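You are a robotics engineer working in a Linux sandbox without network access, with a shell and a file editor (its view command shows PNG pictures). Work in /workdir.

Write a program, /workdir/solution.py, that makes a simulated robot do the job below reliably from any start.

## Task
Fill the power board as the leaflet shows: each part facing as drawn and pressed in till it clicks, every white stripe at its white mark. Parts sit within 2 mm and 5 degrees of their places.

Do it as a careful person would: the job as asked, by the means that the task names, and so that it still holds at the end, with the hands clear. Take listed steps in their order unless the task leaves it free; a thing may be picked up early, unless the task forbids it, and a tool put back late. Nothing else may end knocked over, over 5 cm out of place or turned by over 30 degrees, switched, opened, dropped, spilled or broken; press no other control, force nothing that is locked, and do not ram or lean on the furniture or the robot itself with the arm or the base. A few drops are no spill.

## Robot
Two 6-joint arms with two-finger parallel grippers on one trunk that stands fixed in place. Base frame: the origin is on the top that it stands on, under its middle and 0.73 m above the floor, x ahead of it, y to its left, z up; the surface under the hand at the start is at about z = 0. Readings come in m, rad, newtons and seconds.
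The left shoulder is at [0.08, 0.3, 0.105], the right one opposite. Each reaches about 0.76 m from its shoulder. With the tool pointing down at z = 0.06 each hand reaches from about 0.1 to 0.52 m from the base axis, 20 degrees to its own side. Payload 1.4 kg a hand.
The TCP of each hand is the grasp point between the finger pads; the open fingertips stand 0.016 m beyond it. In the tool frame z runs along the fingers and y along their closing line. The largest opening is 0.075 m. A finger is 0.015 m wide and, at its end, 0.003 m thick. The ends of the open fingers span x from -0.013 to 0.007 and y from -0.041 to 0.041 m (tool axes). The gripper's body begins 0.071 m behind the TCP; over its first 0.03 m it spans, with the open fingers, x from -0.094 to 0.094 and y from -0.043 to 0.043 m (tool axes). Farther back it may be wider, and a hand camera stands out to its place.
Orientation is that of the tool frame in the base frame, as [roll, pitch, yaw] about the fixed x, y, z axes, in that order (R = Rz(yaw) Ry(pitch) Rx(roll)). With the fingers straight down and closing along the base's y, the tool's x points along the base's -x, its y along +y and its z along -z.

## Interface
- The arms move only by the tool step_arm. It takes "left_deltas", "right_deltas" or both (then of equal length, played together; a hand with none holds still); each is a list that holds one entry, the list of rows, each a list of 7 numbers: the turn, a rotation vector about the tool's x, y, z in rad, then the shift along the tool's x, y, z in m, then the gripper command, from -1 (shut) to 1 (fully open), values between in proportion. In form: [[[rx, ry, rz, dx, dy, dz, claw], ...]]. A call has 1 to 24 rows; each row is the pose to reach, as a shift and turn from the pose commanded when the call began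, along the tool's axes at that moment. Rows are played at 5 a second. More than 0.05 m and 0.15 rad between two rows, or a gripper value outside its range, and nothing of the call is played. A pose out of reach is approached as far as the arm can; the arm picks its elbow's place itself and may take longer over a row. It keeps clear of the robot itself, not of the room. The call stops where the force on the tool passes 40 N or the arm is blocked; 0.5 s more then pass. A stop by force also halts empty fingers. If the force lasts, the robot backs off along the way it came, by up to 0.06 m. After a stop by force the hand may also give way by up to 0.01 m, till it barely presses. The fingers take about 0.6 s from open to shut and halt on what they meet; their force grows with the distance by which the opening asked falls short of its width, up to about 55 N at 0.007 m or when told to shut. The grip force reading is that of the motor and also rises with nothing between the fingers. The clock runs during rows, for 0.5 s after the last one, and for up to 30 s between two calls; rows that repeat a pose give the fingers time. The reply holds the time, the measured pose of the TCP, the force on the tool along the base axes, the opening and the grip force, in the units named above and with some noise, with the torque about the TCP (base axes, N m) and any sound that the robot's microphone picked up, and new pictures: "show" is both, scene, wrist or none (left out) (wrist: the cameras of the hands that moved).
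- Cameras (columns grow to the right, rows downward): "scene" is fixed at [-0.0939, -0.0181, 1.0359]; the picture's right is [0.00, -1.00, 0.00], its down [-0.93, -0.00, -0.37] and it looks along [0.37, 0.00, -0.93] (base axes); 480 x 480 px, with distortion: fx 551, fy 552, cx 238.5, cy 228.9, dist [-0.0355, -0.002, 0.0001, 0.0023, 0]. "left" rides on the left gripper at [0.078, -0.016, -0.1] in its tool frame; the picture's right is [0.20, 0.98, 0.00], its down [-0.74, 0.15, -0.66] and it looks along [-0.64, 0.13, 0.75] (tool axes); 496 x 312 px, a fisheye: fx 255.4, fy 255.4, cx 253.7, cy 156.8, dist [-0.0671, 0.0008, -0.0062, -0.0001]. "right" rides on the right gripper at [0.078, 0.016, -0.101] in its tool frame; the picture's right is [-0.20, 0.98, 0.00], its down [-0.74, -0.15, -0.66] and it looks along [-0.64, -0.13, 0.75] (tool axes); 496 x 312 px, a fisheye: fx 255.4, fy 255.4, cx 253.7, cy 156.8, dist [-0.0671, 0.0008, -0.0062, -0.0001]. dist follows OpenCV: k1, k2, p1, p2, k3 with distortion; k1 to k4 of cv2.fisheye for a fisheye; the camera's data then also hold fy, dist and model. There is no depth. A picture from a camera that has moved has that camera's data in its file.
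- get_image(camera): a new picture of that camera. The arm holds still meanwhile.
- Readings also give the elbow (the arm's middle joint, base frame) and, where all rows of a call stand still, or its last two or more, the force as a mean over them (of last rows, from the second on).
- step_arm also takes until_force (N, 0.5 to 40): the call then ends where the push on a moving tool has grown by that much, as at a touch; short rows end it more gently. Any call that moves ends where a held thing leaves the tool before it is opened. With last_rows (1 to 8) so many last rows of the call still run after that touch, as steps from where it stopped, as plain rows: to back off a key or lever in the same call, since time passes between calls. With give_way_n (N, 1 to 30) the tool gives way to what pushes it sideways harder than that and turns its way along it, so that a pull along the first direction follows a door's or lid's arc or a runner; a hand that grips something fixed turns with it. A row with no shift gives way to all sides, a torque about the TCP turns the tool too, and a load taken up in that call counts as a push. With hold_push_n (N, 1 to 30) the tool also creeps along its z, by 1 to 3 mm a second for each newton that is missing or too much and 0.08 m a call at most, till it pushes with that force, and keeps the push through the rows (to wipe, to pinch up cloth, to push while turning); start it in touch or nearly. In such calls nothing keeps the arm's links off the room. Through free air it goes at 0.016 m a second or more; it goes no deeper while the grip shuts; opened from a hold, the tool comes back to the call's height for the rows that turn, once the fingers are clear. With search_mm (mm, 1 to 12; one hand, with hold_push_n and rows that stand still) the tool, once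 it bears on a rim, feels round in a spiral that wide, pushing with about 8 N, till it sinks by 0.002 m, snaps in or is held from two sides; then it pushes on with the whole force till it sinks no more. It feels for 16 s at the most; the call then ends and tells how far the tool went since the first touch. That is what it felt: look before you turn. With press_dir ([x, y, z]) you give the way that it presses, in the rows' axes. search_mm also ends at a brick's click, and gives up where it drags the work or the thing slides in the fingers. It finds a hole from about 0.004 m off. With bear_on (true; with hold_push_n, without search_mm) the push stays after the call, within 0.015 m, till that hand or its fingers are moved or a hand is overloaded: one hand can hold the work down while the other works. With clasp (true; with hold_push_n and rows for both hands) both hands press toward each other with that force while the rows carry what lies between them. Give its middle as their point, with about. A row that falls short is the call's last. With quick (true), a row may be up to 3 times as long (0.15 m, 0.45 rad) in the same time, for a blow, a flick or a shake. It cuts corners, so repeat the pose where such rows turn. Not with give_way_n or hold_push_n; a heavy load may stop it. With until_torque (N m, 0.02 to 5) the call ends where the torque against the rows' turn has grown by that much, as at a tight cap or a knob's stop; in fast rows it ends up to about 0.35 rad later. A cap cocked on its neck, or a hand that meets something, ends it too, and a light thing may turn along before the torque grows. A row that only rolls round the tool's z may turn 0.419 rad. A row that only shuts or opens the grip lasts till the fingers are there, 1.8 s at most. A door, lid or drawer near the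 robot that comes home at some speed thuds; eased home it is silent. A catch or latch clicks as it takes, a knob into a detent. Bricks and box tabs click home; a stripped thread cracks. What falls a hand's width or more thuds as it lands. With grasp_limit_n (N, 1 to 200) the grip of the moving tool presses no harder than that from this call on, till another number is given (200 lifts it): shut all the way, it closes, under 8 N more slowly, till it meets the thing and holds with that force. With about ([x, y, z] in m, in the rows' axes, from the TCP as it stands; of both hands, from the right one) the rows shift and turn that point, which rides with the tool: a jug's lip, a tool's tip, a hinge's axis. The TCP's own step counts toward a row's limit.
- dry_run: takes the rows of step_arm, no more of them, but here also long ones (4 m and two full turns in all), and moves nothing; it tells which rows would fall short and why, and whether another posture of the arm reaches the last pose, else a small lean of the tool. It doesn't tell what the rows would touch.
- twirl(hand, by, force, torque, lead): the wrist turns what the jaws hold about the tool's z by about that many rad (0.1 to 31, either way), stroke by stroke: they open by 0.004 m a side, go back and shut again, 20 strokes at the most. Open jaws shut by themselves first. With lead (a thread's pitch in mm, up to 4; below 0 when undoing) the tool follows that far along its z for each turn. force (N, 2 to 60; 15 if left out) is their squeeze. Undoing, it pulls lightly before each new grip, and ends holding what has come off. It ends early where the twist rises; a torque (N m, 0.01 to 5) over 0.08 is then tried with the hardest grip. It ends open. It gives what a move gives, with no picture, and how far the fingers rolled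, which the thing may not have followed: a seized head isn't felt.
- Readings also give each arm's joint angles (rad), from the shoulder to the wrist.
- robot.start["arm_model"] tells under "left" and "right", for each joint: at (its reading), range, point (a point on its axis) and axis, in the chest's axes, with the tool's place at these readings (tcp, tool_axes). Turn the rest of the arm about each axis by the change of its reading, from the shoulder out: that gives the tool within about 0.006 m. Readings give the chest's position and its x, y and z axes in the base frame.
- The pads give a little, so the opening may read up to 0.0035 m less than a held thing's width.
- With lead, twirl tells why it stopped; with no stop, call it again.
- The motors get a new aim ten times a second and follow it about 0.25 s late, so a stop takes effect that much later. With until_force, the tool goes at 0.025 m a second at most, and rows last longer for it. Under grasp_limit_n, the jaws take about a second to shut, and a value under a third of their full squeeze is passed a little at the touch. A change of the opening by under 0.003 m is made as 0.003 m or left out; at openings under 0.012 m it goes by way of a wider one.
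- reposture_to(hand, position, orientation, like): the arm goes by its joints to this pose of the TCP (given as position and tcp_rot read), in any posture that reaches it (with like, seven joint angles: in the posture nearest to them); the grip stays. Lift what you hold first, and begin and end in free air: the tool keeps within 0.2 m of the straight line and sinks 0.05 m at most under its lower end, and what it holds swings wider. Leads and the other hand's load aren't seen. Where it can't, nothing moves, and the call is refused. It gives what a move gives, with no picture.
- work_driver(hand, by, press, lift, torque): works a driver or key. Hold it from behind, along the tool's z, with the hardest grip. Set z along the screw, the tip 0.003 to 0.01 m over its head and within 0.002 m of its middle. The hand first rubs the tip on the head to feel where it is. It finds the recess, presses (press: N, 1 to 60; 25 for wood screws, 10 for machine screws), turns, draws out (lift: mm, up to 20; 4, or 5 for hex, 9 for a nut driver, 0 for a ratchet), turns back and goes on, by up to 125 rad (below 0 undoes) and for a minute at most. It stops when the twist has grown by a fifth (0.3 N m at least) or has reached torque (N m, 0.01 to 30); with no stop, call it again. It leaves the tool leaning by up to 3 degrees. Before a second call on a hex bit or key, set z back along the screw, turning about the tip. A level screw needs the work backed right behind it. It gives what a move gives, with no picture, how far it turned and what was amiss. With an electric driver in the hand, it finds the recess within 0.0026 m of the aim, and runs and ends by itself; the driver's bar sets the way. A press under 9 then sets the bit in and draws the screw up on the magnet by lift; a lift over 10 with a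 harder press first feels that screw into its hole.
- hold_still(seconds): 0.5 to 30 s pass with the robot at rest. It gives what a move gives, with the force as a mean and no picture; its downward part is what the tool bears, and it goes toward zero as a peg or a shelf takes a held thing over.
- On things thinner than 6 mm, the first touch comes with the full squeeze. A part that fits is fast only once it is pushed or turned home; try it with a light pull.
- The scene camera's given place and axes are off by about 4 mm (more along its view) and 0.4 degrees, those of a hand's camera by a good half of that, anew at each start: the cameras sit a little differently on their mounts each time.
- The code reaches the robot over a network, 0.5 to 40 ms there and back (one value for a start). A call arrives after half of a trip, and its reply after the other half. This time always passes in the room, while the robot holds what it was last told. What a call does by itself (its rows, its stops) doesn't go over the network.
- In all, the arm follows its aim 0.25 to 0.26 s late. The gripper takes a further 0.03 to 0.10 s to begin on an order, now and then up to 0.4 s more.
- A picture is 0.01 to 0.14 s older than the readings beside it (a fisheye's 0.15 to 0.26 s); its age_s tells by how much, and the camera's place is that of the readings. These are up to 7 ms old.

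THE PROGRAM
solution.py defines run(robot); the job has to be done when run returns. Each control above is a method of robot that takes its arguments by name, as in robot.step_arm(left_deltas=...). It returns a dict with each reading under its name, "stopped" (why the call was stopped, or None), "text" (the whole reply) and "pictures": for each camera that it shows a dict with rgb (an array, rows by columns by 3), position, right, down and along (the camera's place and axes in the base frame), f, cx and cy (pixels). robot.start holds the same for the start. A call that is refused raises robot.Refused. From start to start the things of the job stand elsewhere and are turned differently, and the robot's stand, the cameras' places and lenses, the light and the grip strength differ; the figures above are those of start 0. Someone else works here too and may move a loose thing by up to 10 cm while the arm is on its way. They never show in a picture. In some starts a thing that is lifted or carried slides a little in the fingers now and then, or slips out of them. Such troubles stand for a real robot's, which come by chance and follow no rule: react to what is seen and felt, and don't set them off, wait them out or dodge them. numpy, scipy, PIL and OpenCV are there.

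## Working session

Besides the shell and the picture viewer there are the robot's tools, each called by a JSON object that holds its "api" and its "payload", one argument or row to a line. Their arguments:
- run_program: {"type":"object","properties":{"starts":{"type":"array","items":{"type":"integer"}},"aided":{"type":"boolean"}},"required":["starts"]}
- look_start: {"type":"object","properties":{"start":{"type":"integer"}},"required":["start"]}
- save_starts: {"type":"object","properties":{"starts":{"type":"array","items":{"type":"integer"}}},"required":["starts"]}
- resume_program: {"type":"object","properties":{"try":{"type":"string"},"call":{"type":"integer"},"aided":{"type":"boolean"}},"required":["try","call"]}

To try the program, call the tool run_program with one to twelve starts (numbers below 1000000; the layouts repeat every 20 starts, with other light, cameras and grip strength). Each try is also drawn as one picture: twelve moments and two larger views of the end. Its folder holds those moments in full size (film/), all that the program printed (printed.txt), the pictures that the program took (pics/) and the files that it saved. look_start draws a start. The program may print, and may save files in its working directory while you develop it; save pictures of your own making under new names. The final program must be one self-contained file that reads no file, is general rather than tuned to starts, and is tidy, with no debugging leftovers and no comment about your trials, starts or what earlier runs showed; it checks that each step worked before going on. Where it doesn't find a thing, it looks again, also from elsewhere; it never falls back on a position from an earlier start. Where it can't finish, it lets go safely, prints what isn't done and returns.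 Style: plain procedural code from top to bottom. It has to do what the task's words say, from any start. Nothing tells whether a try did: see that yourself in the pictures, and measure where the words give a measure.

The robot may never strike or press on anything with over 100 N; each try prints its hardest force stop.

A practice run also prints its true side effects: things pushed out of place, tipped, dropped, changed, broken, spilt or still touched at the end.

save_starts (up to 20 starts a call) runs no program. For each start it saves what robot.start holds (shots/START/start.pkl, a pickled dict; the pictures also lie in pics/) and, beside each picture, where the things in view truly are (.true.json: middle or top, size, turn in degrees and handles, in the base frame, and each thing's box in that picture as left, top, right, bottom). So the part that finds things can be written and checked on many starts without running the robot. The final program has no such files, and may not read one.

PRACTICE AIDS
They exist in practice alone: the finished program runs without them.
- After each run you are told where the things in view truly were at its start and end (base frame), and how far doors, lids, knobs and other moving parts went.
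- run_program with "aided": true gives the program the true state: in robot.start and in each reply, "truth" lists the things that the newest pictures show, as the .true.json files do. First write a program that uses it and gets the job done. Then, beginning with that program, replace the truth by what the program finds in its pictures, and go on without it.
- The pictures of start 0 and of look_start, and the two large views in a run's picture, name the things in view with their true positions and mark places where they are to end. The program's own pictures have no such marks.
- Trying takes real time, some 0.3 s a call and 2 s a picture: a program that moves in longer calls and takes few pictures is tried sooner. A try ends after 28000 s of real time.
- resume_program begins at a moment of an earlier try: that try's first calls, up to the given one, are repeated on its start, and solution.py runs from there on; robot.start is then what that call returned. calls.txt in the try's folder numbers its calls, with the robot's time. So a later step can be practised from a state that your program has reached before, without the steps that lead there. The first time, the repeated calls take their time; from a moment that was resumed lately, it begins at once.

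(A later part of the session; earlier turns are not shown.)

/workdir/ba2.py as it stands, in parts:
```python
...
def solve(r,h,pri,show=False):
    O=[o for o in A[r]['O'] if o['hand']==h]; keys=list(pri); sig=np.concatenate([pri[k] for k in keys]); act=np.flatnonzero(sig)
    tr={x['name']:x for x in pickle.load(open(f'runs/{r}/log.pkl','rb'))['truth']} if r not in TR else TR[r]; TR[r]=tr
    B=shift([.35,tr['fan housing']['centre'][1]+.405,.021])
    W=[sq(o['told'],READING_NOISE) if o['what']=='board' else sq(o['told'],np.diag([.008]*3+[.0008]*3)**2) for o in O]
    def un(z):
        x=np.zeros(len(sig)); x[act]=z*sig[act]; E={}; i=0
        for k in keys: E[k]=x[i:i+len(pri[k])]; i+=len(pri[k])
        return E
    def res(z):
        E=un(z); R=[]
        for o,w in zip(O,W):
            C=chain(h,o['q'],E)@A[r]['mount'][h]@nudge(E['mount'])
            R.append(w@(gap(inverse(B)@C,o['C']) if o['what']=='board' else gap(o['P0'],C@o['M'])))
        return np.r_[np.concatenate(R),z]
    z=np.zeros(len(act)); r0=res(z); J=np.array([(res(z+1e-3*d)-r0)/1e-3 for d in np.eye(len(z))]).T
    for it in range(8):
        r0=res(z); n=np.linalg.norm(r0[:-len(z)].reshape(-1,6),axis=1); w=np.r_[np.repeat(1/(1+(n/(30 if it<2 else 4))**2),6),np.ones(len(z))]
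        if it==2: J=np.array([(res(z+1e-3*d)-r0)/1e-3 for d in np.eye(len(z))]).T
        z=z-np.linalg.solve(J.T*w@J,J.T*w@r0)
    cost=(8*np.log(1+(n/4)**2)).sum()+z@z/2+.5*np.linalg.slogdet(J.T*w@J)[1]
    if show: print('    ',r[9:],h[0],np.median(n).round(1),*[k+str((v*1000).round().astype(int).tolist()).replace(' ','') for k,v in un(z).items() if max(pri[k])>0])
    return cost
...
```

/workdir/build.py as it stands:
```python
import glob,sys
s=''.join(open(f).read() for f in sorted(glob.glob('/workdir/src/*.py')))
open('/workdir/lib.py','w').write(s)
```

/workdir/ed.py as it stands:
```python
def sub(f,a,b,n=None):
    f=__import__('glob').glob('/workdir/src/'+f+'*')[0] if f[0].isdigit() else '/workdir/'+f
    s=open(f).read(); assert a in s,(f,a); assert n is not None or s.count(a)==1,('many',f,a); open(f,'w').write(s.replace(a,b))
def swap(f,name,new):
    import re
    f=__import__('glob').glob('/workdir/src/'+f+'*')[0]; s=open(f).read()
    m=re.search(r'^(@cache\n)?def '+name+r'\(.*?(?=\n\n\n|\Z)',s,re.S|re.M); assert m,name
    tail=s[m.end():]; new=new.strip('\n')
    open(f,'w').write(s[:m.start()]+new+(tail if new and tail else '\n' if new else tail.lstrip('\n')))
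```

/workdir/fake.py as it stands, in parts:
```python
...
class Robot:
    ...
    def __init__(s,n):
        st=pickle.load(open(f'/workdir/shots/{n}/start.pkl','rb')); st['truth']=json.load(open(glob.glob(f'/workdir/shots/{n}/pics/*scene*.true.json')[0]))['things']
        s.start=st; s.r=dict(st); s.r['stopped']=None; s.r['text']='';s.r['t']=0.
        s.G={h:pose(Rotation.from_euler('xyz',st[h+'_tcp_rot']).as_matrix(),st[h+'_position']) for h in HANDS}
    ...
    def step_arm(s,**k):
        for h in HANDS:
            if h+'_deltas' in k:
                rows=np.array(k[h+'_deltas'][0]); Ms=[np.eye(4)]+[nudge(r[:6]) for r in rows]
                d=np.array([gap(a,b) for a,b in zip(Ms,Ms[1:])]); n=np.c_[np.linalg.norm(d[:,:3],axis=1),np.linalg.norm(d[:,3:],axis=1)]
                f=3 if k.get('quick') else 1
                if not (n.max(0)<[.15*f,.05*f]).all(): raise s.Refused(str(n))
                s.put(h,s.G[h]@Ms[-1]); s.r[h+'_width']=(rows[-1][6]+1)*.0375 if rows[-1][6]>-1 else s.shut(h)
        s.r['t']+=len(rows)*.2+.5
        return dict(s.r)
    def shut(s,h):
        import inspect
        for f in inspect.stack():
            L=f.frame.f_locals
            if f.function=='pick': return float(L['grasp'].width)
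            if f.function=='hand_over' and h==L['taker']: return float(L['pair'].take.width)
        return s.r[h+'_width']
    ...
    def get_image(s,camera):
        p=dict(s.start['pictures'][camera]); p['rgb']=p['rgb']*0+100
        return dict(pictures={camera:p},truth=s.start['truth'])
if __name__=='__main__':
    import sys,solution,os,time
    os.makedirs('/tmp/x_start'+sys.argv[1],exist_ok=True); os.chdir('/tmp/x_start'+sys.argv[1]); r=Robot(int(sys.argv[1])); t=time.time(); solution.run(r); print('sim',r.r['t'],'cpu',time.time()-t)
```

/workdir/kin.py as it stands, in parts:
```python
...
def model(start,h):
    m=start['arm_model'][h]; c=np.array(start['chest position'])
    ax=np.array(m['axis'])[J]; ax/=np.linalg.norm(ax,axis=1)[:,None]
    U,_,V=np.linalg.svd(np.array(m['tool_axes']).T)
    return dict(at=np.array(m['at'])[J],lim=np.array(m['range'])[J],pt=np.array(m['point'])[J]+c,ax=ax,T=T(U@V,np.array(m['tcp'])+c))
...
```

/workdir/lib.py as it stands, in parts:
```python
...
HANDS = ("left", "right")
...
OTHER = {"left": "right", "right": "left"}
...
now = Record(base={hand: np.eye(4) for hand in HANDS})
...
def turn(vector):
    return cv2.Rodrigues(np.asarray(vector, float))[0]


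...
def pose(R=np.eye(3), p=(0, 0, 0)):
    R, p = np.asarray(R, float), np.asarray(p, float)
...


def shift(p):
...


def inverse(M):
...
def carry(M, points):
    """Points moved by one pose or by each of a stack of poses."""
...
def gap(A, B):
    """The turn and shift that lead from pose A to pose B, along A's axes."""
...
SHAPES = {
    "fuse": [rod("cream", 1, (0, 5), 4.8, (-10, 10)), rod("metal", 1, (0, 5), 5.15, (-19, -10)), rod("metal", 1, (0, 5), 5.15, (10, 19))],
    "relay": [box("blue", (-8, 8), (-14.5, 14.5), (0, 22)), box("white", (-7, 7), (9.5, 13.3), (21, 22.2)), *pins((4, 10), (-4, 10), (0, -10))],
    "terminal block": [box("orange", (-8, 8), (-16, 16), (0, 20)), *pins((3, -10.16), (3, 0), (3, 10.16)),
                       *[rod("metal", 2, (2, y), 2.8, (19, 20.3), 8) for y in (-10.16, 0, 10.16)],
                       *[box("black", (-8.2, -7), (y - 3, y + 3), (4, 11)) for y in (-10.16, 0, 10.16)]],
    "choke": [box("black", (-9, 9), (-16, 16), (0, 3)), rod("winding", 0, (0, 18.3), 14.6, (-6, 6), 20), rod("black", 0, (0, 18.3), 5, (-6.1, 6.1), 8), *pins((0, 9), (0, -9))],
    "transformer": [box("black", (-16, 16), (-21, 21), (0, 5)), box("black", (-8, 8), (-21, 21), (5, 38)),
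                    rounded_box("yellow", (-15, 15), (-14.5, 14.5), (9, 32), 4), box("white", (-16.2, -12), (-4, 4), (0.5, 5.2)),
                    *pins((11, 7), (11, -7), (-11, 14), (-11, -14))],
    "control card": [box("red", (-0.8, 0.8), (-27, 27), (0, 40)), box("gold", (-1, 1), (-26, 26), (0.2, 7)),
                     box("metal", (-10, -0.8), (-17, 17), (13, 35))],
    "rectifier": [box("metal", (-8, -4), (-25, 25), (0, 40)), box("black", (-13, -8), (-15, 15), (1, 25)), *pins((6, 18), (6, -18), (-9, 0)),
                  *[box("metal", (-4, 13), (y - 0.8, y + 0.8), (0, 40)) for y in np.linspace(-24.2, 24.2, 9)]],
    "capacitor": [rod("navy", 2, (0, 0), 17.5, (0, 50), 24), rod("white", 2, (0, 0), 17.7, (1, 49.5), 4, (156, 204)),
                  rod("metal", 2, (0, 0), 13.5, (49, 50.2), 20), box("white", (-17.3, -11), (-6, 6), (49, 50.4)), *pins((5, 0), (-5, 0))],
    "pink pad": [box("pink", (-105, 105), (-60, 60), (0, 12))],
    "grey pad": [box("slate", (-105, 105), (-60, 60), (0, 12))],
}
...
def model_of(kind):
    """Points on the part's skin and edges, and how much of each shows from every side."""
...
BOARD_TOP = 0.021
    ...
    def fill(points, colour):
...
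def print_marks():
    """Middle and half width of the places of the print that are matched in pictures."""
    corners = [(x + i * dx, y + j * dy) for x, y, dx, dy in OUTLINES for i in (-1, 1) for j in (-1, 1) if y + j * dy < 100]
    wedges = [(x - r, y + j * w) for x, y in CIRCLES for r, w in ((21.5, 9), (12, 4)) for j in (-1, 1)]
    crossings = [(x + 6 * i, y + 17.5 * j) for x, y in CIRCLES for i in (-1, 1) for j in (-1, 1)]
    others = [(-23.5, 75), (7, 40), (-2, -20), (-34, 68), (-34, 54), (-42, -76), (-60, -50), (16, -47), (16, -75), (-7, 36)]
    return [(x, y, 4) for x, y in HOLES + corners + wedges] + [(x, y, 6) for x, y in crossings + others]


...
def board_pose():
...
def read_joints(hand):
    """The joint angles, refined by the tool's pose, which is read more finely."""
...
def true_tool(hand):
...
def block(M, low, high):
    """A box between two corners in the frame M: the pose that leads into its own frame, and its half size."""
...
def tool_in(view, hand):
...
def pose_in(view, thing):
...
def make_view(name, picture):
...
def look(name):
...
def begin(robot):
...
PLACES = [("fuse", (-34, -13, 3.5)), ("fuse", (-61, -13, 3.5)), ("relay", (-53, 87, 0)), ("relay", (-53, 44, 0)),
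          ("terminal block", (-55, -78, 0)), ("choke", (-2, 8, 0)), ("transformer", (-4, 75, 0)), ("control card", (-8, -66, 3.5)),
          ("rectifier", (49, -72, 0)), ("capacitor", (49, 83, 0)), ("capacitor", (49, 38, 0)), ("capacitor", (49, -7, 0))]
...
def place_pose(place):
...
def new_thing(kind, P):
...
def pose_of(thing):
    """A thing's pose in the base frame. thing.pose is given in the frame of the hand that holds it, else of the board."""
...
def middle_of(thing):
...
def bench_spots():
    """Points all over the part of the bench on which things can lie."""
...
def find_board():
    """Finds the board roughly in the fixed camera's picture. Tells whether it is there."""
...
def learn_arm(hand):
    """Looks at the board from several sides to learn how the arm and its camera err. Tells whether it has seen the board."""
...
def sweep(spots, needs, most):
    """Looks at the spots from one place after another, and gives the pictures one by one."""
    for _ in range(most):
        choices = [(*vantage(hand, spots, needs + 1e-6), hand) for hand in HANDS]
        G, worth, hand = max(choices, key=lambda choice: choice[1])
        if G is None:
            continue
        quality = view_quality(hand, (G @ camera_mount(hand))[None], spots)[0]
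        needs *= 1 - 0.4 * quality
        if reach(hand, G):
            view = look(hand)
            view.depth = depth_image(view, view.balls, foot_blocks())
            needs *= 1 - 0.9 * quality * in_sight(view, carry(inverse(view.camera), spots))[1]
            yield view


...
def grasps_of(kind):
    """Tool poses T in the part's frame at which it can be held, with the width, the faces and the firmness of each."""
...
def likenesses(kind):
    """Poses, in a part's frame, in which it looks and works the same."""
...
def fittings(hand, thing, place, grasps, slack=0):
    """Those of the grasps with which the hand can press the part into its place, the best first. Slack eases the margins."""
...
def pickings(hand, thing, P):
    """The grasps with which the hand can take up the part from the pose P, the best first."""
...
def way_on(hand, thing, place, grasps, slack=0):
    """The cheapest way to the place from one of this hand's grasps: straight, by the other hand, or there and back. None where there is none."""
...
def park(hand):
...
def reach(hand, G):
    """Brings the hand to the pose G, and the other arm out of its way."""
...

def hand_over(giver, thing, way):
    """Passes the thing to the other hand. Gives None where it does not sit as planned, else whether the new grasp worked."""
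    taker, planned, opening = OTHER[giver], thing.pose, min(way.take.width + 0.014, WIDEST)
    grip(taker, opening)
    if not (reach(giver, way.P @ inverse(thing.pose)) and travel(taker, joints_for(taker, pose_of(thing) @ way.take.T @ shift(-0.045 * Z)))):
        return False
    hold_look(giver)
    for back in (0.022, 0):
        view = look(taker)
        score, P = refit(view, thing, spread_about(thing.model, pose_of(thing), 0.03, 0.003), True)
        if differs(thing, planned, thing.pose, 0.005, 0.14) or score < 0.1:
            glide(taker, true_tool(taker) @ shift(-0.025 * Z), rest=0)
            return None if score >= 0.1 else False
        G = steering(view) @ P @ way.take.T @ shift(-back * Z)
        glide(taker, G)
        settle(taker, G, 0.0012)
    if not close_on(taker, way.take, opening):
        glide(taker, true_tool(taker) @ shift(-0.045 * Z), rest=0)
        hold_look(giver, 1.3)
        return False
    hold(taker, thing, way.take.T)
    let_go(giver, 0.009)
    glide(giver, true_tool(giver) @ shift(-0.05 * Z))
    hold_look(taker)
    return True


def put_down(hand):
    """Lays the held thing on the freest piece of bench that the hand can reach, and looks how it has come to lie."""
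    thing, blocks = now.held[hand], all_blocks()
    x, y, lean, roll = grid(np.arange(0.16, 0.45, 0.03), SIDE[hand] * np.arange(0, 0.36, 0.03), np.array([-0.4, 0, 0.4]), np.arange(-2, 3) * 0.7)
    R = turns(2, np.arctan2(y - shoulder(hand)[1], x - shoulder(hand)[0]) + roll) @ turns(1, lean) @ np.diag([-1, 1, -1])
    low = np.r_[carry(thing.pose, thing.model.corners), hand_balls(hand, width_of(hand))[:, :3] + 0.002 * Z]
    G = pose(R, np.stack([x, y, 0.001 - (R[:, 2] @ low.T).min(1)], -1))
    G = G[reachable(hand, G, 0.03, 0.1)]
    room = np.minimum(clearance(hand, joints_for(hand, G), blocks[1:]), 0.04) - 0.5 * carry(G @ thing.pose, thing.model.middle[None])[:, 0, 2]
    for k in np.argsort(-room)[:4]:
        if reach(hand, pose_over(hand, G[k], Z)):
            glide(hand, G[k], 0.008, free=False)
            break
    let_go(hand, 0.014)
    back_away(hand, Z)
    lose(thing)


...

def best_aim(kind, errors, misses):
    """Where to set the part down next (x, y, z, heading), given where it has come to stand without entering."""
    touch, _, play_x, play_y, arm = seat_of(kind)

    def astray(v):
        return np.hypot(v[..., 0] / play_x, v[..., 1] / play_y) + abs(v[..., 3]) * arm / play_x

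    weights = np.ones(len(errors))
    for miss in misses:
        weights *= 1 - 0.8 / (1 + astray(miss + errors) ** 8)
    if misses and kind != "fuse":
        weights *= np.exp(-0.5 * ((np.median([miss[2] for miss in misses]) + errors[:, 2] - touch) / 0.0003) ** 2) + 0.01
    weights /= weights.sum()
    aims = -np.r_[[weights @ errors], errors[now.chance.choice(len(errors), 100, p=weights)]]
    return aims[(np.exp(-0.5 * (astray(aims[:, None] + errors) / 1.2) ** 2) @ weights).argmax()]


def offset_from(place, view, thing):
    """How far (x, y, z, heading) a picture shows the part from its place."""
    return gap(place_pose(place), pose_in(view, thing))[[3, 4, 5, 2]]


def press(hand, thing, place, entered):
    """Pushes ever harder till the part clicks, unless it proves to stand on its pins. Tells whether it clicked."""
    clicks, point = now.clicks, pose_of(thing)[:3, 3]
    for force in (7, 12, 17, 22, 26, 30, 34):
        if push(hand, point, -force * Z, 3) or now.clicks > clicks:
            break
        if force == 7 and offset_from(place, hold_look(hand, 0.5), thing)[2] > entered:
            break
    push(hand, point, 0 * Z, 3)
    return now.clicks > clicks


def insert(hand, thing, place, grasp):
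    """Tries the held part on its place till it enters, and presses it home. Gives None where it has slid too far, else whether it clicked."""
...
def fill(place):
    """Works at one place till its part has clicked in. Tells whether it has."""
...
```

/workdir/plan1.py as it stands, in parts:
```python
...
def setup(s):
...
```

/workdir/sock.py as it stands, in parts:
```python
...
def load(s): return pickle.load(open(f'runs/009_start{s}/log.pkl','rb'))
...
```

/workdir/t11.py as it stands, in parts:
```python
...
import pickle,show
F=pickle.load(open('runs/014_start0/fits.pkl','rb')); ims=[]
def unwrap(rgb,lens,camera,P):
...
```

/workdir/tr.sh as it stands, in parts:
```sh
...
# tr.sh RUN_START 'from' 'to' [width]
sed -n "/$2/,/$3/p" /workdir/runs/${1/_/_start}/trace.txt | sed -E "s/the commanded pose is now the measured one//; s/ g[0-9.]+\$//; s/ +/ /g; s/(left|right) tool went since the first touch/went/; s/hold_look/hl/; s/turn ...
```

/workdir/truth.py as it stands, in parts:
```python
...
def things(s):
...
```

```bash
cd /workdir; cp dev.py dev_old.py; cat > dev.py <<'E'
from lib import *
import lib,pickle,time,os,inspect,traceback,resource
np.set_printoptions(precision=4,suppress=True,linewidth=200)
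LIVE='runs' in os.getcwd() or 'x_start' in os.getcwd()
TRACE=open('trace.txt','w') if LIVE else None
def trace(*a):
    if TRACE: print(*[str(x).replace(', ',',') for x in a],file=TRACE,flush=True)
def mm(v,d=1): return (np.asarray(v)*1000).round(d).tolist() if d else (np.asarray(v)*1000).round().astype(int).tolist()
def deg(v): return np.degrees(v).round(1).tolist()
def dump(name,d):
    if LIVE:
        with open(name,'ab') as f: pickle.dump(d,f)
def loads(path):
    out=[]
    with open(path,'rb') as f:
        while f.peek(1): out.append(pickle.load(f))
    return out
def said(r): return [l for l in r['text'].split('\n') if l and not l.startswith(('t:','left_','right_','chest','left joints','right joints'))]
KIND={'striped capacitor':'capacitor','board relay':'relay','ring choke':'choke','finned rectifier':'rectifier','board transformer':'transformer','terminal block':'terminal block','cartridge fuse':'fuse','control card':'control card','pink parts pad':'pink pad','grey parts pad':'grey pad'}
def true_pose(t):
    k=KIND[t['name']]; m=model_of(k)
    R=turn(np.radians(t['yaw'])*Z)@turn(np.radians(t['tilt'])*X)@turn((0 if k=='capacitor' else np.pi/2)*Z)
    if k=='fuse': R=turn(np.radians(t['yaw']+90)*Z)
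    if 'pad' in k: return pose(R,[*t['centre'][:2],0])
    return pose(R,np.array(t['centre'])-R@m.middle)
def true_board(T):
    tr={x['name']:x for x in T}
    c=np.array(tr['gas nozzle']['centre'])-[.01,.4,0] if 'gas nozzle' in tr else np.array(tr['fan housing']['centre'])-[.01,-.405,0]
    return shift([c[0],c[1],BOARD_TOP])
def true_things(T,B=None):
    B=true_board(T) if B is None else B
    return [new_thing(KIND[t['name']],board_pose()@inverse(B)@true_pose(t)) for t in T if t['name'] in KIND]
def off(thing,place,P=None):
    P=pose_of(thing) if P is None else P
    g=min((gap(place_pose(place)@s,P) for s in likenesses(thing.kind)),key=lambda g:np.linalg.norm(g[:3]))
    return f"t{deg(g[:3])} s{mm(P[:3,3]-place_pose(place)[:3,3])}"
def wrap(name):
    def deco(f):
        old=getattr(lib,name); new=lambda *a,**k: f(old,*a,**k); setattr(lib,name,new); globals()[name]=new
    return deco
STATE=Record(truth=[],pic=-1,log=[],pecks=0)
def callers(n=2): return '/'.join([f.function for f in inspect.stack(0)[2:] if f.function not in('<lambda>','_','deco')][:n])
@wrap('play')
def _(old,aims,opening=None,**o):
    try: t='slip'; t=old(aims,opening,**o); return t
    finally:
        r=now.reading
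        trace('   ',r['t'],callers(2),t or '',said(r) or '',*[f"{h[0]} p{mm(true_tool(h)[:3,3])} e{mm(now.aim[h]-read_joints(h),0)} f{r[h+'_ft_force']} w{r[h+'_width']*1000:.1f}" for h in aims])
def compact(v):
    return dict(rgb=v.rgb.astype(np.uint8),lens=v.lens,camera=v.camera,hand=v.hand,marks=v.marks,board=board_pose(),balls=v.balls,t=now.reading['t'],q=getattr(v,'q',None),
                tool=tool_in(v,v.hand) if v.hand!='scene' else None,truth=STATE.truth,errors=now.errors,things=[(t.kind,pose_in(v,t),t.hand,t.place) for t in now.things])
@wrap('look')
def _(old,name):
    r=now.robot.get_image(camera=name); STATE.truth=r.get('truth',[]); v=make_view(name,r['pictures'][name]); STATE.pic+=1; v.n=STATE.pic
    dump('views.pkl',compact(v)|dict(tag=callers(2))); trace(f'  view#{v.n} {name} m{v.marks}',callers(2),*(['SNAP'] if 'snap' in r.get('text','') else [])); return v
FITS=[0]
def truth_near(view,thing,P):
    c=carry(P,thing.model.middle); T=[t for t in STATE.truth if KIND.get(t['name'])==thing.kind]
    if not T or not hasattr(STATE,'B'): return ''
    t=min(T,key=lambda t:np.linalg.norm(t['centre']-c)); return f"true{mm(carry(board_pose()@inverse(STATE.B),np.array(t['centre']))-c,0)}y{t['yaw']:.0f}t{t['tilt']:.0f}"
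@wrap('refit')
def _(old,view,thing,spread,flip=False):
    start=pose_in(view,thing); score,P=old(view,thing,spread,flip); tag=callers(2)
    dump('fits.pkl',dict(n=getattr(view,'n',-1),kind=thing.kind,start=start,P=P,score=score,tag=tag,spread=spread))
    g=gap(start,P); o=np.sort(thing.odds); second=(thing.odds.round(2).tolist() if len(o)==4 else np.round([thing.odds[6:67].max(),thing.odds[72:].max()],2).tolist() if len(o)>4 else '') if flip else ''
    trace(f"  fit#{FITS[0]} {thing.kind[:5]} s{score:.2f} t{deg(g[:3])} d{mm(carry(P,thing.model.middle)-carry(start,thing.model.middle))}",second,truth_near(view,thing,P)); FITS[0]+=1
    return score,P
def say_miss(hand,G): g=gap(true_tool(hand),G); return f"{deg(g[:3])}{mm(g[3:])}"
@wrap('settle')
def _(old,hand,G,*a,**k):
    m=say_miss(hand,G); r=old(hand,G,*a,**k); trace('  settle',m,'->',say_miss(hand,G)); return r
def step(name,letter):
    @wrap(name)
    def _(old,hand,*a):
        trace(name.upper(),hand,a[0].kind if a else '',now.reading['t']); STATE.pecks=0; r='slip'
        try: r=old(hand,*a); return r
        finally:
            STATE.log.append(letter+hand[0]+{True:'',False:'!',None:'?','slip':'SLIP'}[r]+(str(STATE.pecks) if STATE.pecks else '')); trace('=>',STATE.log[-1])
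for n,l in (('pick','P'),('hand_over','H'),('insert','I'),('put_down','D')): step(n,l)
@wrap('peck')
def _(old,*a): STATE.pecks+=1; return old(*a)
@wrap('best_aim')
def _(old,*a): r=old(*a); trace(' aim',mm(r)); return r
@wrap('offset_from')
def _(old,place,view,thing): r=old(place,view,thing); trace(' landed',mm(r),'tilt',mm(gap(place_pose(place),pose_in(view,thing))[:2],0)); return r
@wrap('push')
def _(old,hand,point,force,rows=5):
    c=now.clicks; r=old(hand,point,force,rows)
    if now.clicks>c: STATE.log.append(f'{-force[2]:.0f}N')
    return r
@wrap('lose')
def _(old,thing): trace('LOSE',thing.kind); STATE.log.append('lose-'+thing.kind[:3]); old(thing)
@wrap('way_on')
def _(old,hand,thing,place,grasps,slack=0):
    w=old(hand,thing,place,grasps,slack); trace(' way',hand,len(grasps.T),w and f"{w.cost:.1f} {'direct' if w.take is None else 'over' if hasattr(w.take,'same') else 'twice'} w{w.grasp.width*1000:.0f} hold{w.grasp.hold*1000:.1f}"+(f" take w{w.take.width*1000:.0f} hold{w.take.hold*1000:.1f}" if w.take else '')); return w
@wrap('fill')
def _(old,place):
    trace('FILL',place,PLACES[place][0]); STATE.log=[]; t=now.reading['t']; r=False
    try: r=old(place); return r
    finally: print(place,PLACES[place][0][:3],*STATE.log,f"{now.reading['t']-t:.0f}s",'' if r else 'FAILED',flush=True)
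def usage(): print(f"t{now.reading['t']:.0f} cpu{time.process_time():.0f} mem{resource.getrusage(0).ru_maxrss//1024}")
E
cat > solution.py <<'E'
import sys; sys.path.insert(0,'/workdir')
from dev import *
COUNT={k:sum(p[0]==k for p in PLACES) or 1 for k in SHAPES}
def take_truth():
    for t in true_things(STATE.truth,STATE.B):
        same=[o for o in now.things if o.kind==t.kind]
        if len(same)<COUNT[t.kind] and all(np.linalg.norm(middle_of(o)-middle_of(t))>.012 for o in same): now.things.append(t)
def search():
    if len(now.things)==14: return
    for h in HANDS: park(h)
    look('scene'); take_truth(); spots=bench_spots(); needs=np.exp(-np.linalg.norm(spots-(now.lost or [0])[-1],axis=1)/.1)
    if len(now.things)<14:
      for v in sweep(spots,needs,4):
        take_truth()
        if len(now.things)==14: break
lib.search=search
def run(robot):
  try:
    begin(robot); STATE.B=true_board(robot.start['truth']); now.unseen=[block(np.eye(4),(50,-700,0),(600,700,55))]
    for h in HANDS: park(h)
    find_board()
    for h in HANDS: learn_arm(h); park(h)
    look('scene'); truths=[STATE.truth]; spots=bench_spots(); needs=np.ones(len(spots))
    for v in sweep(spots,needs,10): truths.append(STATE.truth); trace('needs',needs.mean().round(2),(needs>.5).sum())
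    for STATE.truth in truths: take_truth()
    now.unseen=[]; print(len(now.things),mm(now.errors[:3]-STATE.B[:3,3]),now.reading['t'])
    for place in range(12):
        if now.reading['t']>2200: break
        if not fill(place):
            for h in HANDS:
                if now.held[h]: put_down(h)
    for h in HANDS: park(h)
  except Exception: print(traceback.format_exc()[-900:])
  usage()
E
cat > /tmp/e.py <<'E'
from ed import *
sub('45','''        if reach(hand, G):
            view = look(hand)
            view.depth''','''        park(OTHER[hand])
        if reach(hand, G):
            view = look(hand)
            view.depth''')
sub('fake.py','''if f.function=='pick': return float(L['grasp'].width)
            if f.function=='hand_over' and h==L['taker']: return float(L['pair'].take.width)''','''if f.function=='close_on' and h==L['hand']: return float(L['grasp'].width)''')
sub('fake.py','''s.start=st; s.r=dict(st);''','''s.start=st; s.n=0; s.r=dict(st);''')
sub('fake.py','''p=dict(s.start['pictures'][camera]); p['rgb']=p['rgb']*0+100''','''p=dict(s.start['pictures'][camera])
        if camera!='scene': p['rgb']=p['rgb']*0+100''')
sub('fake.py','''s.r['t']+=len(rows)*.2+.5''','''s.r['t']+=len(rows)*.2+.5
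        import inspect
        s.r['text']='heard: snap' if any(f.function=='peck' for f in inspect.stack(0)) and (n:=setattr(s,'n',s.n+1) or s.n)%3==0 else \'\'''')
sub('fake.py','''r=Robot(int(sys.argv[1]));''','''import lib,dev; old=lib.refit; lib.refit=lambda v,t,s,f=False: (1,[old(v,t,s,False),pose_in(v,t)][1]); r=Robot(int(sys.argv[1]));''')
sub('fake.py','import sys,solution,os,time\n','import sys,os,time\n')
sub('fake.py',"os.chdir('/tmp/x_start'+sys.argv[1]);","os.chdir('/tmp/x_start'+sys.argv[1]); os.system('rm -f *.pkl'); import solution;")
E
PYTHONPATH=. python /tmp/e.py; python build.py; time python fake.py 5
```

```text
14 [2.0, 2.0, 0.0] 113.30000000000003
0 fus Pr Ir!2 Ir!2 Ir1 73s 
1 fus Pl Il!2 Il!2 Il1 78s 
2 rel Pl Hl Ir!2 Ir!2 Ir1 95s 
3 rel Pr Hr Il!2 Il!2 Il1 95s 
4 ter Pl Hl Ir!2 Ir!2 Ir1 91s 
5 cho Pl Il!2 Il!2 Il1 77s 
6 tra Pr Hr Il!2 Il!2 Il1 95s 
7 con Pr Hr Il!2 Il!2 Il1 94s 
8 rec Pr Hr Il!2 Il!2 Il1 97s 
9 cap Pr Hr Il!2 Il!2 Il1 100s 
10 cap Pr Hr Il!2 Il!2 Il1 97s 
11 cap Pl Hl Ir!2 Ir!2 Ir1 96s 
t1206 cpu73 mem335
sim 1206.3999999999992 cpu 64.26112580299377
real	1m4.988s
user	1m12.210s
sys	0m1.379s
```

```bash
cd /workdir; sed -n '/^INSERT/,/^=>/p' /tmp/x_start5/trace.txt | head -32 | cut -c1-200; cat > /tmp/m.py <<'E'
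from dev import *
import plan1,tracemalloc
print(resource.getrusage(0).ru_maxrss//1024)
plan1.setup(5); print(resource.getrusage(0).ru_maxrss//1024)
tracemalloc.start()
for place in (2,6,7,8,9):
    k=PLACES[place][0]; th=[t for t in now.things if t.kind==k][0]
    for name,f in (('grasps',lambda: grasps_of(k)),('pick',lambda:pickings('left',th,pose_of(th))),('fit',lambda:fittings('right',th,place,grasps_of(k))),('way',lambda:way_on('left',th,place,pk))):
        tracemalloc.reset_peak(); r=f(); print(k[:4],name,[x>>20 for x in tracemalloc.get_traced_memory()],len(r.T) if hasattr(r,'T') else '',end='; ')
        if name=='pick': pk=r
    print()
E
PYTHONPATH=. python /tmp/m.py
```

```text
INSERT right fuse 127.4
    130.5 follow/travel   r p[316.5,-15.2,110.1] e[0,0,0,0,0,0] f[0.1,0.0,0.1] w9.8
  view#33 right m0 hold_look/insert
  fit#4 fuse s-0.64 t[0.0,0.0,0.0] d[0.0,-0.0,0.0]  true[-59,35,-92]y88t0
    132.8 follow/glide   r p[319.6,-17.5,59.7] e[0,0,0,0,0,0] f[0.1,0.0,0.1] w9.8
  view#34 right m0 hold_look/insert
  fit#5 fuse s-0.64 t[0.0,-0.0,-0.0] d[-0.0,-0.0,0.0]  true[-63,37,-41]y88t0
 aim [0.0,-0.0,0.0,-0.3]
    135.70000000000002 peck/insert   r p[318.4,-18.1,46.1] e[0,0,0,0,0,0] f[0.1,0.0,0.1] w9.8
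  view#35 right m0 hold_look/insert
  fit#6 fuse s-0.64 t[0.0,-0.0,-0.0] d[0.0,-0.0,0.0]  true[-61,38,-28]y88t0
 landed [0.2,-2.0,3.2,-3.1] tilt [-13,14]
    137.00000000000003 push/press   r p[312.6,-23.9,29.4] e[0,0,0,0,0,0] f[0.1,0.0,0.1] w9.8
  view#36 right m0 hold_look/press
  fit#7 fuse s-0.64 t[0.0,0.0,0.0] d[0.0,-0.0,0.0]  true[-55,44,-11]y88t0
 landed [-6.3,-8.4,-13.7,-3.0] tilt [-50,51]
    138.30000000000004 push/press   r p[302.7,-33.9,2.2] e[0,0,0,0,0,0] f[0.1,0.0,0.1] w9.8
    139.60000000000005 push/press   r p[288.4,-48.2,-33.5] e[0,0,0,0,0,0] f[0.1,0.0,0.1] w9.8
    140.90000000000006 push/press   r p[269.0,-67.9,-75.6] e[0,0,0,0,0,0] f[0.1,0.0,0.1] w9.8
    142.20000000000007 push/press   r p[242.9,-94.8,-118.4] e[0,0,0,0,0,0] f[0.1,0.0,0.1] w9.8
    143.50000000000009 push/press   r p[207.0,-132.5,-155.2] e[0,0,0,0,0,0] f[0.1,0.0,0.1] w9.8
    144.8000000000001 push/press   r p[158.5,-183.9,-172.4] e[0,0,0,0,0,0] f[0.1,0.0,0.1] w9.8
    146.1000000000001 push/press   r p[158.6,-183.8,-172.2] e[0,0,0,0,0,0] f[0.1,0.0,0.1] w9.8
    147.6000000000001 follow/glide   r p[159.4,-182.7,-160.3] e[0,0,0,0,0,0] f[0.1,0.0,0.1] w9.8
 aim [0.0,0.2,-0.1,-0.4]
    147.6000000000001 peck/insert [[0.9725 0.3203]
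 [0.     0.    ]
 [0.0081 0.0029]
 [0.0133 0.0014]
 [0.0132 0.0014]
 [0.0132 0.0014]
 [0.     0.    ]Traceback (most recent call last):
  File "/tmp/m.py", line 1, in <module>
    from dev import *
  File "/workdir/dev.py", line 1, in <module>
    from lib import *
  File "/workdir/lib.py", line 5, in <module>
    import cv2
ModuleNotFoundError: No module named 'cv2'
```

```bash
cd /workdir; PYTHONPATH=.:$PYTHONPATH python /tmp/m.py
```

```text
91
101
rela grasps [2, 25] 3600; rela pick [2, 25] 319; rela fit [2, 5] 82; rela way [2, 11] ; 
tran grasps [4, 22] 2592; tran pick [4, 9] 0; tran fit [4, 5] 84; tran way [4, 4] ; 
cont grasps [7, 29] 3960; cont pick [7, 30] 375; cont fit [7, 10] 164; cont way [7, 16] ; 
rect grasps [9, 48] 3240; rect pick [10, 48] 568; rect fit [10, 12] 127; rect way [10, 18] ; 
capa grasps [15, 19] 7776; capa pick [15, 43] 421; capa fit [15, 18] 135; capa way [15, 24] ; 
```

```bash
cd /workdir; cat > /tmp/e.py <<'E'
from ed import *
sub('60','''-force * Z, 3) or now.clicks > clicks:''','''-force * Z, 3) or now.clicks > clicks or point[2] - pose_of(thing)[2, 3] > 0.018:''')
E
PYTHONPATH=. python /tmp/e.py; python build.py; (while true; do free -m | awk 'NR==2{print $3}'; sleep 20; done > /tmp/mem.txt 2>&1 &) 
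```

```text
(no output)
```

{"api": "run_program", "payload": {
  "starts": [0,4,5,6,7,10],
  "aided": true
}}

```text
start 0: the program ran to its end; ended at 3610 s after 2630 calls; force stops 0; side effects: none; picture: runs/017_start0/film.png
truly, at the start (base frame, m): striped capacitor middle [0.519, 0.27, 0.018], turned 100.0 degrees; striped capacitor middle [0.243, 0.341, 0.018], turned -178.0 degrees; striped capacitor middle [0.388, 0.305, 0.018], turned 48.0 degrees; board relay middle [0.465, 0.085, 0.008], turned -165.0 degrees; board relay middle [0.235, 0.142, 0.008], turned -107.0 degrees; ring choke middle [0.47, -0.06, 0.008], turned -154.0 degrees; finned rectifier middle [0.359, -0.29, 0.016], turned 151.0 degrees; board transformer middle [0.496, -0.326, 0.022], turned 3.0 degrees; terminal block middle [0.163, -0.032, 0.008], turned 64.0 degrees; cartridge fuse middle [0.206, -0.041, 0.005], turned 95.0 degrees; cartridge fuse middle [0.135, -0.192, 0.005], turned 118.0 degrees; control card middle [0.166, -0.116, 0.006], turned -45.0 degrees; gas nozzle middle [0.36, 0.4, 0.039], turned -90.0 degrees; pink parts pad middle [0.363, 0.187, 0.006], turned -94.0 degrees; grey parts pad middle [0.35, -0.205, 0.011], turned -90.0 degrees; fan housing middle [0.36, -0.405, 0.021], turned -90.0 degrees
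truly, at the end (base frame, m): striped capacitor middle [0.519, 0.27, 0.018], turned 100.0 degrees; striped capacitor middle [0.243, 0.341, 0.018], turned -178.0 degrees; striped capacitor middle [0.388, 0.305, 0.018], turned 48.0 degrees; board relay middle [0.465, 0.085, 0.008], turned -165.0 degrees; board relay middle [0.235, 0.142, 0.008], turned -107.0 degrees; ring choke middle [0.47, -0.06, 0.008], turned -154.0 degrees; finned rectifier middle [0.359, -0.29, 0.016], turned 151.0 degrees; board transformer middle [0.496, -0.326, 0.022], turned 3.0 degrees; terminal block middle [0.163, -0.032, 0.008], turned 64.0 degrees; cartridge fuse middle [0.289, -0.012, 0.03], turned 90.0 degrees; cartridge fuse middle [0.135, -0.192, 0.005], turned 118.0 degrees; control card middle [0.166, -0.116, 0.006], turned -45.0 degrees; gas nozzle middle [0.36, 0.4, 0.039], turned -90.0 degrees; push rivet middle [0.24, -0.417, 0.014], turned -90.0 degrees; fan housing middle [0.36, -0.405, 0.021], turned -90.0 degrees; push rivet middle [0.24, -0.462, 0.014], turned -90.0 degrees
14 [-1.2, 2.1, 0.0] 96.2
0 fus Pr Ir!24 Ir!24 Ir!24 Ir? Ir? Ir!24 Ir!24 Ir!24 Ir!24 Hr Hl Ir!24 Ir!24 Ir!24 Ir!24 1859s FAILED
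1 fus Pr Ir!24 Ir!24 Ir!24 Hr Hl Ir!24 Ir!24 Ir!24 Ir!24 Ir!24 Ir!24 Ir!24 Ir!24 26N Ir4 1641s 
t3610 cpu209 mem193

start 4: the program ran to its end; ended at 2457 s after 1840 calls; force stops 1, the hardest at 40 N; side effects: none; picture: runs/017_start4/film.png
truly, at the start (base frame, m): striped capacitor middle [0.389, 0.51, 0.018], turned 89.0 degrees; striped capacitor middle [0.45, 0.336, 0.017], turned -37.0 degrees; striped capacitor middle [0.166, 0.146, 0.018], turned -113.0 degrees; board relay middle [0.349, 0.288, 0.017], turned 81.0 degrees; board relay middle [0.227, 0.506, 0.008], turned -9.0 degrees; ring choke middle [0.182, 0.295, 0.014], turned 29.0 degrees; finned rectifier middle [0.249, -0.142, 0.016], turned -126.0 degrees; board transformer middle [0.071, -0.124, 0.022], turned 62.0 degrees; terminal block middle [0.151, -0.039, 0.008], turned 176.0 degrees; cartridge fuse middle [0.156, 0.056, 0.005], turned 13.0 degrees; cartridge fuse middle [0.409, -0.176, 0.005], turned -22.0 degrees; control card middle [0.432, 0.058, 0.006], turned 121.0 degrees; fan housing middle [0.31, -0.255, 0.021], turned -90.0 degrees; pink parts pad middle [0.298, 0.361, 0.006], turned -88.0 degrees; fan rotor middle [0.345, -0.415, 0.012], turned -90.0 degrees; cooling fan leaflet middle [0.574, -0.42, 0.133], turned -90.0 degrees
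truly, at the end (base frame, m): striped capacitor middle [0.389, 0.51, 0.018], turned 89.0 degrees; striped capacitor middle [0.45, 0.336, 0.017], turned -37.0 degrees; striped capacitor middle [0.166, 0.146, 0.018], turned -113.0 degrees; board relay middle [0.154, 0.063, 0.014], turned 121.0 degrees; board relay middle [0.227, 0.506, 0.008], turned -9.0 degrees; ring choke middle [0.183, 0.296, 0.013], turned 29.0 degrees; finned rectifier middle [0.249, -0.142, 0.016], turned -126.0 degrees; board transformer middle [0.071, -0.124, 0.022], turned 62.0 degrees; terminal block middle [0.151, -0.039, 0.008], turned 176.0 degrees; cartridge fuse middle [0.266, 0.137, 0.03], turned -90.0 degrees; cartridge fuse middle [0.239, 0.139, 0.029], turned 90.0 degrees; control card middle [0.432, 0.058, 0.006], turned 121.0 degrees; fan rotor middle [0.345, -0.415, 0.012], turned -90.0 degrees; pink parts pad middle [0.297, 0.367, 0.006], turned -86.0 degrees; shaft cap middle [0.22, -0.44, 0.006], turned -90.0 degrees; gas nozzle middle [0.31, 0.55, 0.039], turned -90.0 degrees
14 [-0.1, 0.5, -0.0] 95.2
0 fus Pl 12N Il1 36s 
1 fus Pr Ir!24 Ir!24 Ir!23 Ir!24 Ir!24 26N Ir14 1511s 
2 rel Pl Il? Il!24 Il!24 Il!2 Hl Hr? Hr! Hr Il!15 Il!2 Il!2 Hl Hr Il!24 Il!24 798s FAILED
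t2457 cpu132 mem303

start 5: the program ran to its end; ended at 2593 s after 1842 calls; force stops 1, the hardest at 41 N; side effects: none; picture: runs/017_start5/film.png
truly, at the start (base frame, m): striped capacitor middle [0.2, 0.14, 0.018], turned -99.0 degrees; striped capacitor middle [0.503, 0.092, 0.018], turned 127.0 degrees; striped capacitor middle [0.348, 0.305, 0.018], turned 139.0 degrees; board relay middle [0.509, 0.267, 0.008], turned -119.0 degrees; board relay middle [0.471, 0.019, 0.008], turned -179.0 degrees; ring choke middle [0.258, 0.147, 0.028], turned -118.0 degrees; finned rectifier middle [0.16, -0.22, 0.013], turned -138.0 degrees; board transformer middle [0.462, -0.305, 0.022], turned -134.0 degrees; terminal block middle [0.209, 0.0, 0.008], turned -141.0 degrees; cartridge fuse middle [0.255, 0.023, 0.005], turned 88.0 degrees; cartridge fuse middle [0.382, -0.302, 0.005], turned -40.0 degrees; control card middle [0.183, -0.091, 0.006], turned 166.0 degrees; gas nozzle middle [0.36, 0.4, 0.039], turned -90.0 degrees; pink parts pad middle [0.346, 0.207, 0.006], turned -93.0 degrees; grey parts pad middle [0.35, -0.205, 0.011], turned -90.0 degrees; fan housing middle [0.36, -0.405, 0.021], turned -90.0 degrees
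truly, at the end (base frame, m): striped capacitor middle [0.2, 0.14, 0.018], turned -99.0 degrees; striped capacitor middle [0.503, 0.092, 0.018], turned 127.0 degrees; striped capacitor middle [0.348, 0.305, 0.018], turned 139.0 degrees; board relay middle [0.509, 0.267, 0.008], turned -119.0 degrees; board relay middle [0.471, 0.019, 0.008], turned -179.0 degrees; ring choke middle [0.247, 0.156, 0.028], turned -122.0 degrees; finned rectifier middle [0.16, -0.22, 0.013], turned -138.0 degrees; board transformer middle [0.462, -0.305, 0.022], turned -134.0 degrees; terminal block middle [0.209, 0.0, 0.008], turned -141.0 degrees; cartridge fuse middle [0.255, 0.023, 0.005], turned 88.0 degrees; cartridge fuse middle [0.183, -0.294, 0.005], turned 81.0 degrees; control card middle [0.183, -0.091, 0.006], turned 166.0 degrees; gas nozzle middle [0.36, 0.4, 0.039], turned -90.0 degrees; copper contact tip middle [0.26, 0.455, 0.021], turned -90.0 degrees; push rivet middle [0.24, -0.417, 0.014], turned -90.0 degrees; fan housing middle [0.36, -0.405, 0.021], turned -90.0 degrees
14 [1.7, 2.0, -0.1] 100.9
0 fus Pr Ir!24 Ir!24 Ir!24 Ir!24 Ir!24 Ir!24 Ir!24 Ir!24 Ir!24 Ir!24 Ir!24 Ir!24 Ir!24 Ir!24 Ir!24 2479s FAILED
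t2593 cpu142 mem177

start 6: the program ran to its end; ended at 2384 s after 1689 calls; force stops 0; side effects: none; picture: runs/017_start6/film.png
truly, at the start (base frame, m): striped capacitor middle [0.452, 0.396, 0.018], turned 0.0 degrees; striped capacitor middle [0.504, 0.302, 0.017], turned -33.0 degrees; striped capacitor middle [0.165, 0.146, 0.018], turned -11.0 degrees; board relay middle [0.186, 0.098, 0.008], turned -143.0 degrees; board relay middle [0.165, 0.349, 0.008], turned 100.0 degrees; ring choke middle [0.326, 0.384, 0.013], turned -28.0 degrees; finned rectifier middle [0.107, -0.111, 0.013], turned 18.0 degrees; board transformer middle [0.46, 0.041, 0.022], turned -88.0 degrees; terminal block middle [0.529, -0.162, 0.008], turned 23.0 degrees; cartridge fuse middle [0.242, 0.0, 0.005], turned 8.0 degrees; cartridge fuse middle [0.466, -0.222, 0.005], turned 109.0 degrees; control card middle [0.159, -0.187, 0.006], turned 2.0 degrees; fan housing middle [0.36, -0.305, 0.021], turned -90.0 degrees; pink parts pad middle [0.35, 0.305, 0.006], turned -90.0 degrees; push rivet middle [0.24, -0.272, 0.014], turned -90.0 degrees; push rivet middle [0.24, -0.317, 0.014], turned -90.0 degrees
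truly, at the end (base frame, m): striped capacitor middle [0.452, 0.396, 0.018], turned 0.0 degrees; striped capacitor middle [0.504, 0.302, 0.017], turned -33.0 degrees; striped capacitor middle [0.165, 0.146, 0.018], turned -11.0 degrees; board relay middle [0.297, 0.187, 0.029], turned -90.0 degrees; board relay middle [0.297, 0.144, 0.029], turned -90.0 degrees; ring choke middle [0.348, 0.108, 0.034], turned 90.0 degrees; finned rectifier middle [0.107, -0.111, 0.013], turned 18.0 degrees; board transformer middle [0.346, 0.175, 0.037], turned -91.0 degrees; terminal block middle [0.295, 0.022, 0.028], turned -90.0 degrees; cartridge fuse middle [0.316, 0.088, 0.029], turned -90.0 degrees; cartridge fuse middle [0.289, 0.089, 0.029], turned -90.0 degrees; control card middle [0.159, -0.187, 0.006], turned 2.0 degrees; push rivet middle [0.24, -0.407, 0.014], turned -90.0 degrees; gas nozzle middle [0.36, 0.5, 0.039], turned -90.0 degrees; push rivet middle [0.24, -0.362, 0.014], turned -90.0 degrees; shaft cap middle [0.27, -0.49, 0.006], turned -90.0 degrees
14 [-0.6, 2.1, -0.0] 104.7
0 fus Pl Il? Il? Il? Il!24 12N Il1 155s 
1 fus Pr Ir!24 12N Ir13 244s 
2 rel Pr? Pr Hr? Hr Hl 17N Ir1 122s 
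3 rel Pl? Pl Hl Hr 17N Il6 163s 
4 ter Pr Hr? Hr 17N Il1 76s 
5 cho Pl Hl Ir!24 Ir!24 Ir!24 Ir!24 Hr! Hr! Hr Hl 12N Ir2 621s 
6 tra Pr? Pr Hr? Hr Il? Il!24 Il!24 Il!24 Il!24 Hl Hr Il!24 Il? 17N Il1 892s 
t2384 cpu161 mem187

start 7: the program ran to its end; ended at 2519 s after 1769 calls; force stops 0; side effects: none; picture: runs/017_start7/film.png
truly, at the start (base frame, m): striped capacitor middle [0.429, 0.21, 0.018], turned -15.0 degrees; striped capacitor middle [0.253, 0.058, 0.018], turned -98.0 degrees; striped capacitor middle [0.201, 0.033, 0.018], turned -114.0 degrees; board relay middle [0.471, -0.011, 0.008], turned 9.0 degrees; board relay middle [0.184, 0.163, 0.008], turned -83.0 degrees; ring choke middle [0.349, 0.208, 0.008], turned -89.0 degrees; finned rectifier middle [0.478, -0.091, 0.013], turned 121.0 degrees; board transformer middle [0.242, -0.07, 0.022], turned 28.0 degrees; terminal block middle [0.461, -0.396, 0.008], turned -51.0 degrees; cartridge fuse middle [0.473, -0.16, 0.005], turned -133.0 degrees; cartridge fuse middle [0.154, -0.228, 0.005], turned 118.0 degrees; control card middle [0.438, -0.283, 0.018], turned 21.0 degrees; gas nozzle middle [0.36, 0.3, 0.039], turned -90.0 degrees; grey parts pad middle [0.337, -0.297, 0.011], turned -90.0 degrees; copper contact tip middle [0.26, 0.355, 0.021], turned -90.0 degrees; contact tip rack middle [0.26, 0.355, 0.006], turned -90.0 degrees
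truly, at the end (base frame, m): striped capacitor middle [0.253, 0.058, 0.018], turned -98.0 degrees; striped capacitor middle [0.201, 0.033, 0.018], turned -114.0 degrees; board relay middle [0.471, -0.011, 0.008], turned 9.0 degrees; board relay middle [0.184, 0.163, 0.008], turned -83.0 degrees; finned rectifier middle [0.478, -0.091, 0.013], turned 121.0 degrees; board transformer middle [0.242, -0.07, 0.022], turned 28.0 degrees; terminal block middle [0.461, -0.396, 0.008], turned -51.0 degrees; cartridge fuse middle [0.316, -0.111, 0.029], turned -90.0 degrees; cartridge fuse middle [0.159, -0.151, 0.005], turned -114.0 degrees; control card middle [0.438, -0.283, 0.018], turned 21.0 degrees; copper contact tip middle [0.26, 0.355, 0.021], turned -90.0 degrees; push rivet middle [0.24, -0.472, 0.014], turned -90.0 degrees; contact tip rack middle [0.26, 0.355, 0.006], turned -90.0 degrees; fan housing middle [0.36, -0.505, 0.021], turned -90.0 degrees; gas nozzle middle [0.36, 0.3, 0.039], turned -90.0 degrees; push rivet middle [0.24, -0.517, 0.014], turned -90.0 degrees
14 [1.8, 2.9, -0.0] 102.2
0 fus Pr 26N Ir3 52s 
1 fus Pr Ir!24 Ir!24 Ir!24 Ir!24 Hr Hl Ir!24 Ir!24 Ir!24 Ir!24 Ir!24 Ir!24 Ir!24 Ir!24 Ir!24 2350s FAILED
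t2519 cpu136 mem182

start 10: the program ran to its end; ended at 2851 s after 2117 calls; force stops 1, the hardest at 46 N; side effects: none; picture: runs/017_start10/film.png
truly, at the start (base frame, m): striped capacitor middle [0.477, 0.037, 0.018], turned -4.0 degrees; striped capacitor middle [0.205, 0.177, 0.018], turned 78.0 degrees; striped capacitor middle [0.477, 0.136, 0.018], turned 57.0 degrees; board relay middle [0.413, 0.332, 0.008], turned 25.0 degrees; board relay middle [0.182, 0.264, 0.008], turned 15.0 degrees; ring choke middle [0.152, 0.091, 0.008], turned 39.0 degrees; finned rectifier middle [0.338, -0.304, 0.013], turned -130.0 degrees; board transformer middle [0.469, -0.112, 0.022], turned 73.0 degrees; terminal block middle [0.226, -0.051, 0.008], turned -17.0 degrees; cartridge fuse middle [0.184, 0.003, 0.005], turned 80.0 degrees; cartridge fuse middle [0.106, -0.12, 0.005], turned 153.0 degrees; control card middle [0.475, -0.032, 0.006], turned -144.0 degrees; gas nozzle middle [0.36, 0.4, 0.039], turned -90.0 degrees; pink parts pad middle [0.35, 0.205, 0.006], turned -90.0 degrees; grey parts pad middle [0.35, -0.205, 0.011], turned -90.0 degrees; fan housing middle [0.36, -0.405, 0.021], turned -90.0 degrees
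truly, at the end (base frame, m): striped capacitor middle [0.477, 0.037, 0.018], turned -4.0 degrees; striped capacitor middle [0.205, 0.177, 0.018], turned 78.0 degrees; striped capacitor middle [0.477, 0.136, 0.018], turned 57.0 degrees; board relay middle [0.297, 0.087, 0.029], turned -90.0 degrees; board relay middle [0.231, 0.315, 0.008], turned -170.0 degrees; ring choke middle [0.152, 0.091, 0.008], turned 39.0 degrees; finned rectifier middle [0.338, -0.31, 0.013], turned -75.0 degrees; board transformer middle [0.469, -0.112, 0.022], turned 73.0 degrees; terminal block middle [0.226, -0.051, 0.008], turned -17.0 degrees; cartridge fuse middle [0.289, -0.013, 0.029], turned 90.0 degrees; cartridge fuse middle [0.316, -0.012, 0.029], turned -90.0 degrees; control card middle [0.475, -0.032, 0.006], turned -144.0 degrees; gas nozzle middle [0.36, 0.4, 0.039], turned -90.0 degrees; push rivet middle [0.24, -0.417, 0.014], turned -90.0 degrees; fan housing middle [0.357, -0.405, 0.021], turned -88.0 degrees; push rivet middle [0.24, -0.462, 0.014], turned -90.0 degrees
14 [0.4, 2.4, -0.0] 94.7
0 fus Pr 22N Ir4 52s 
1 fus Pr 26N Ir1 36s 
2 rel Pl? Pl Hl Ir!24 Ir!15 Hr! Hr? Hr 22N Il15 760s 
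3 rel Pl? Pl Hl Ir!24 Ir!24 Ir!24 Hr! Ir!24 Hr? Hr! Hr! Hr Il!2 Il!24 Il!24 Hl! 1890s FAILED
t2851 cpu147 mem186
```

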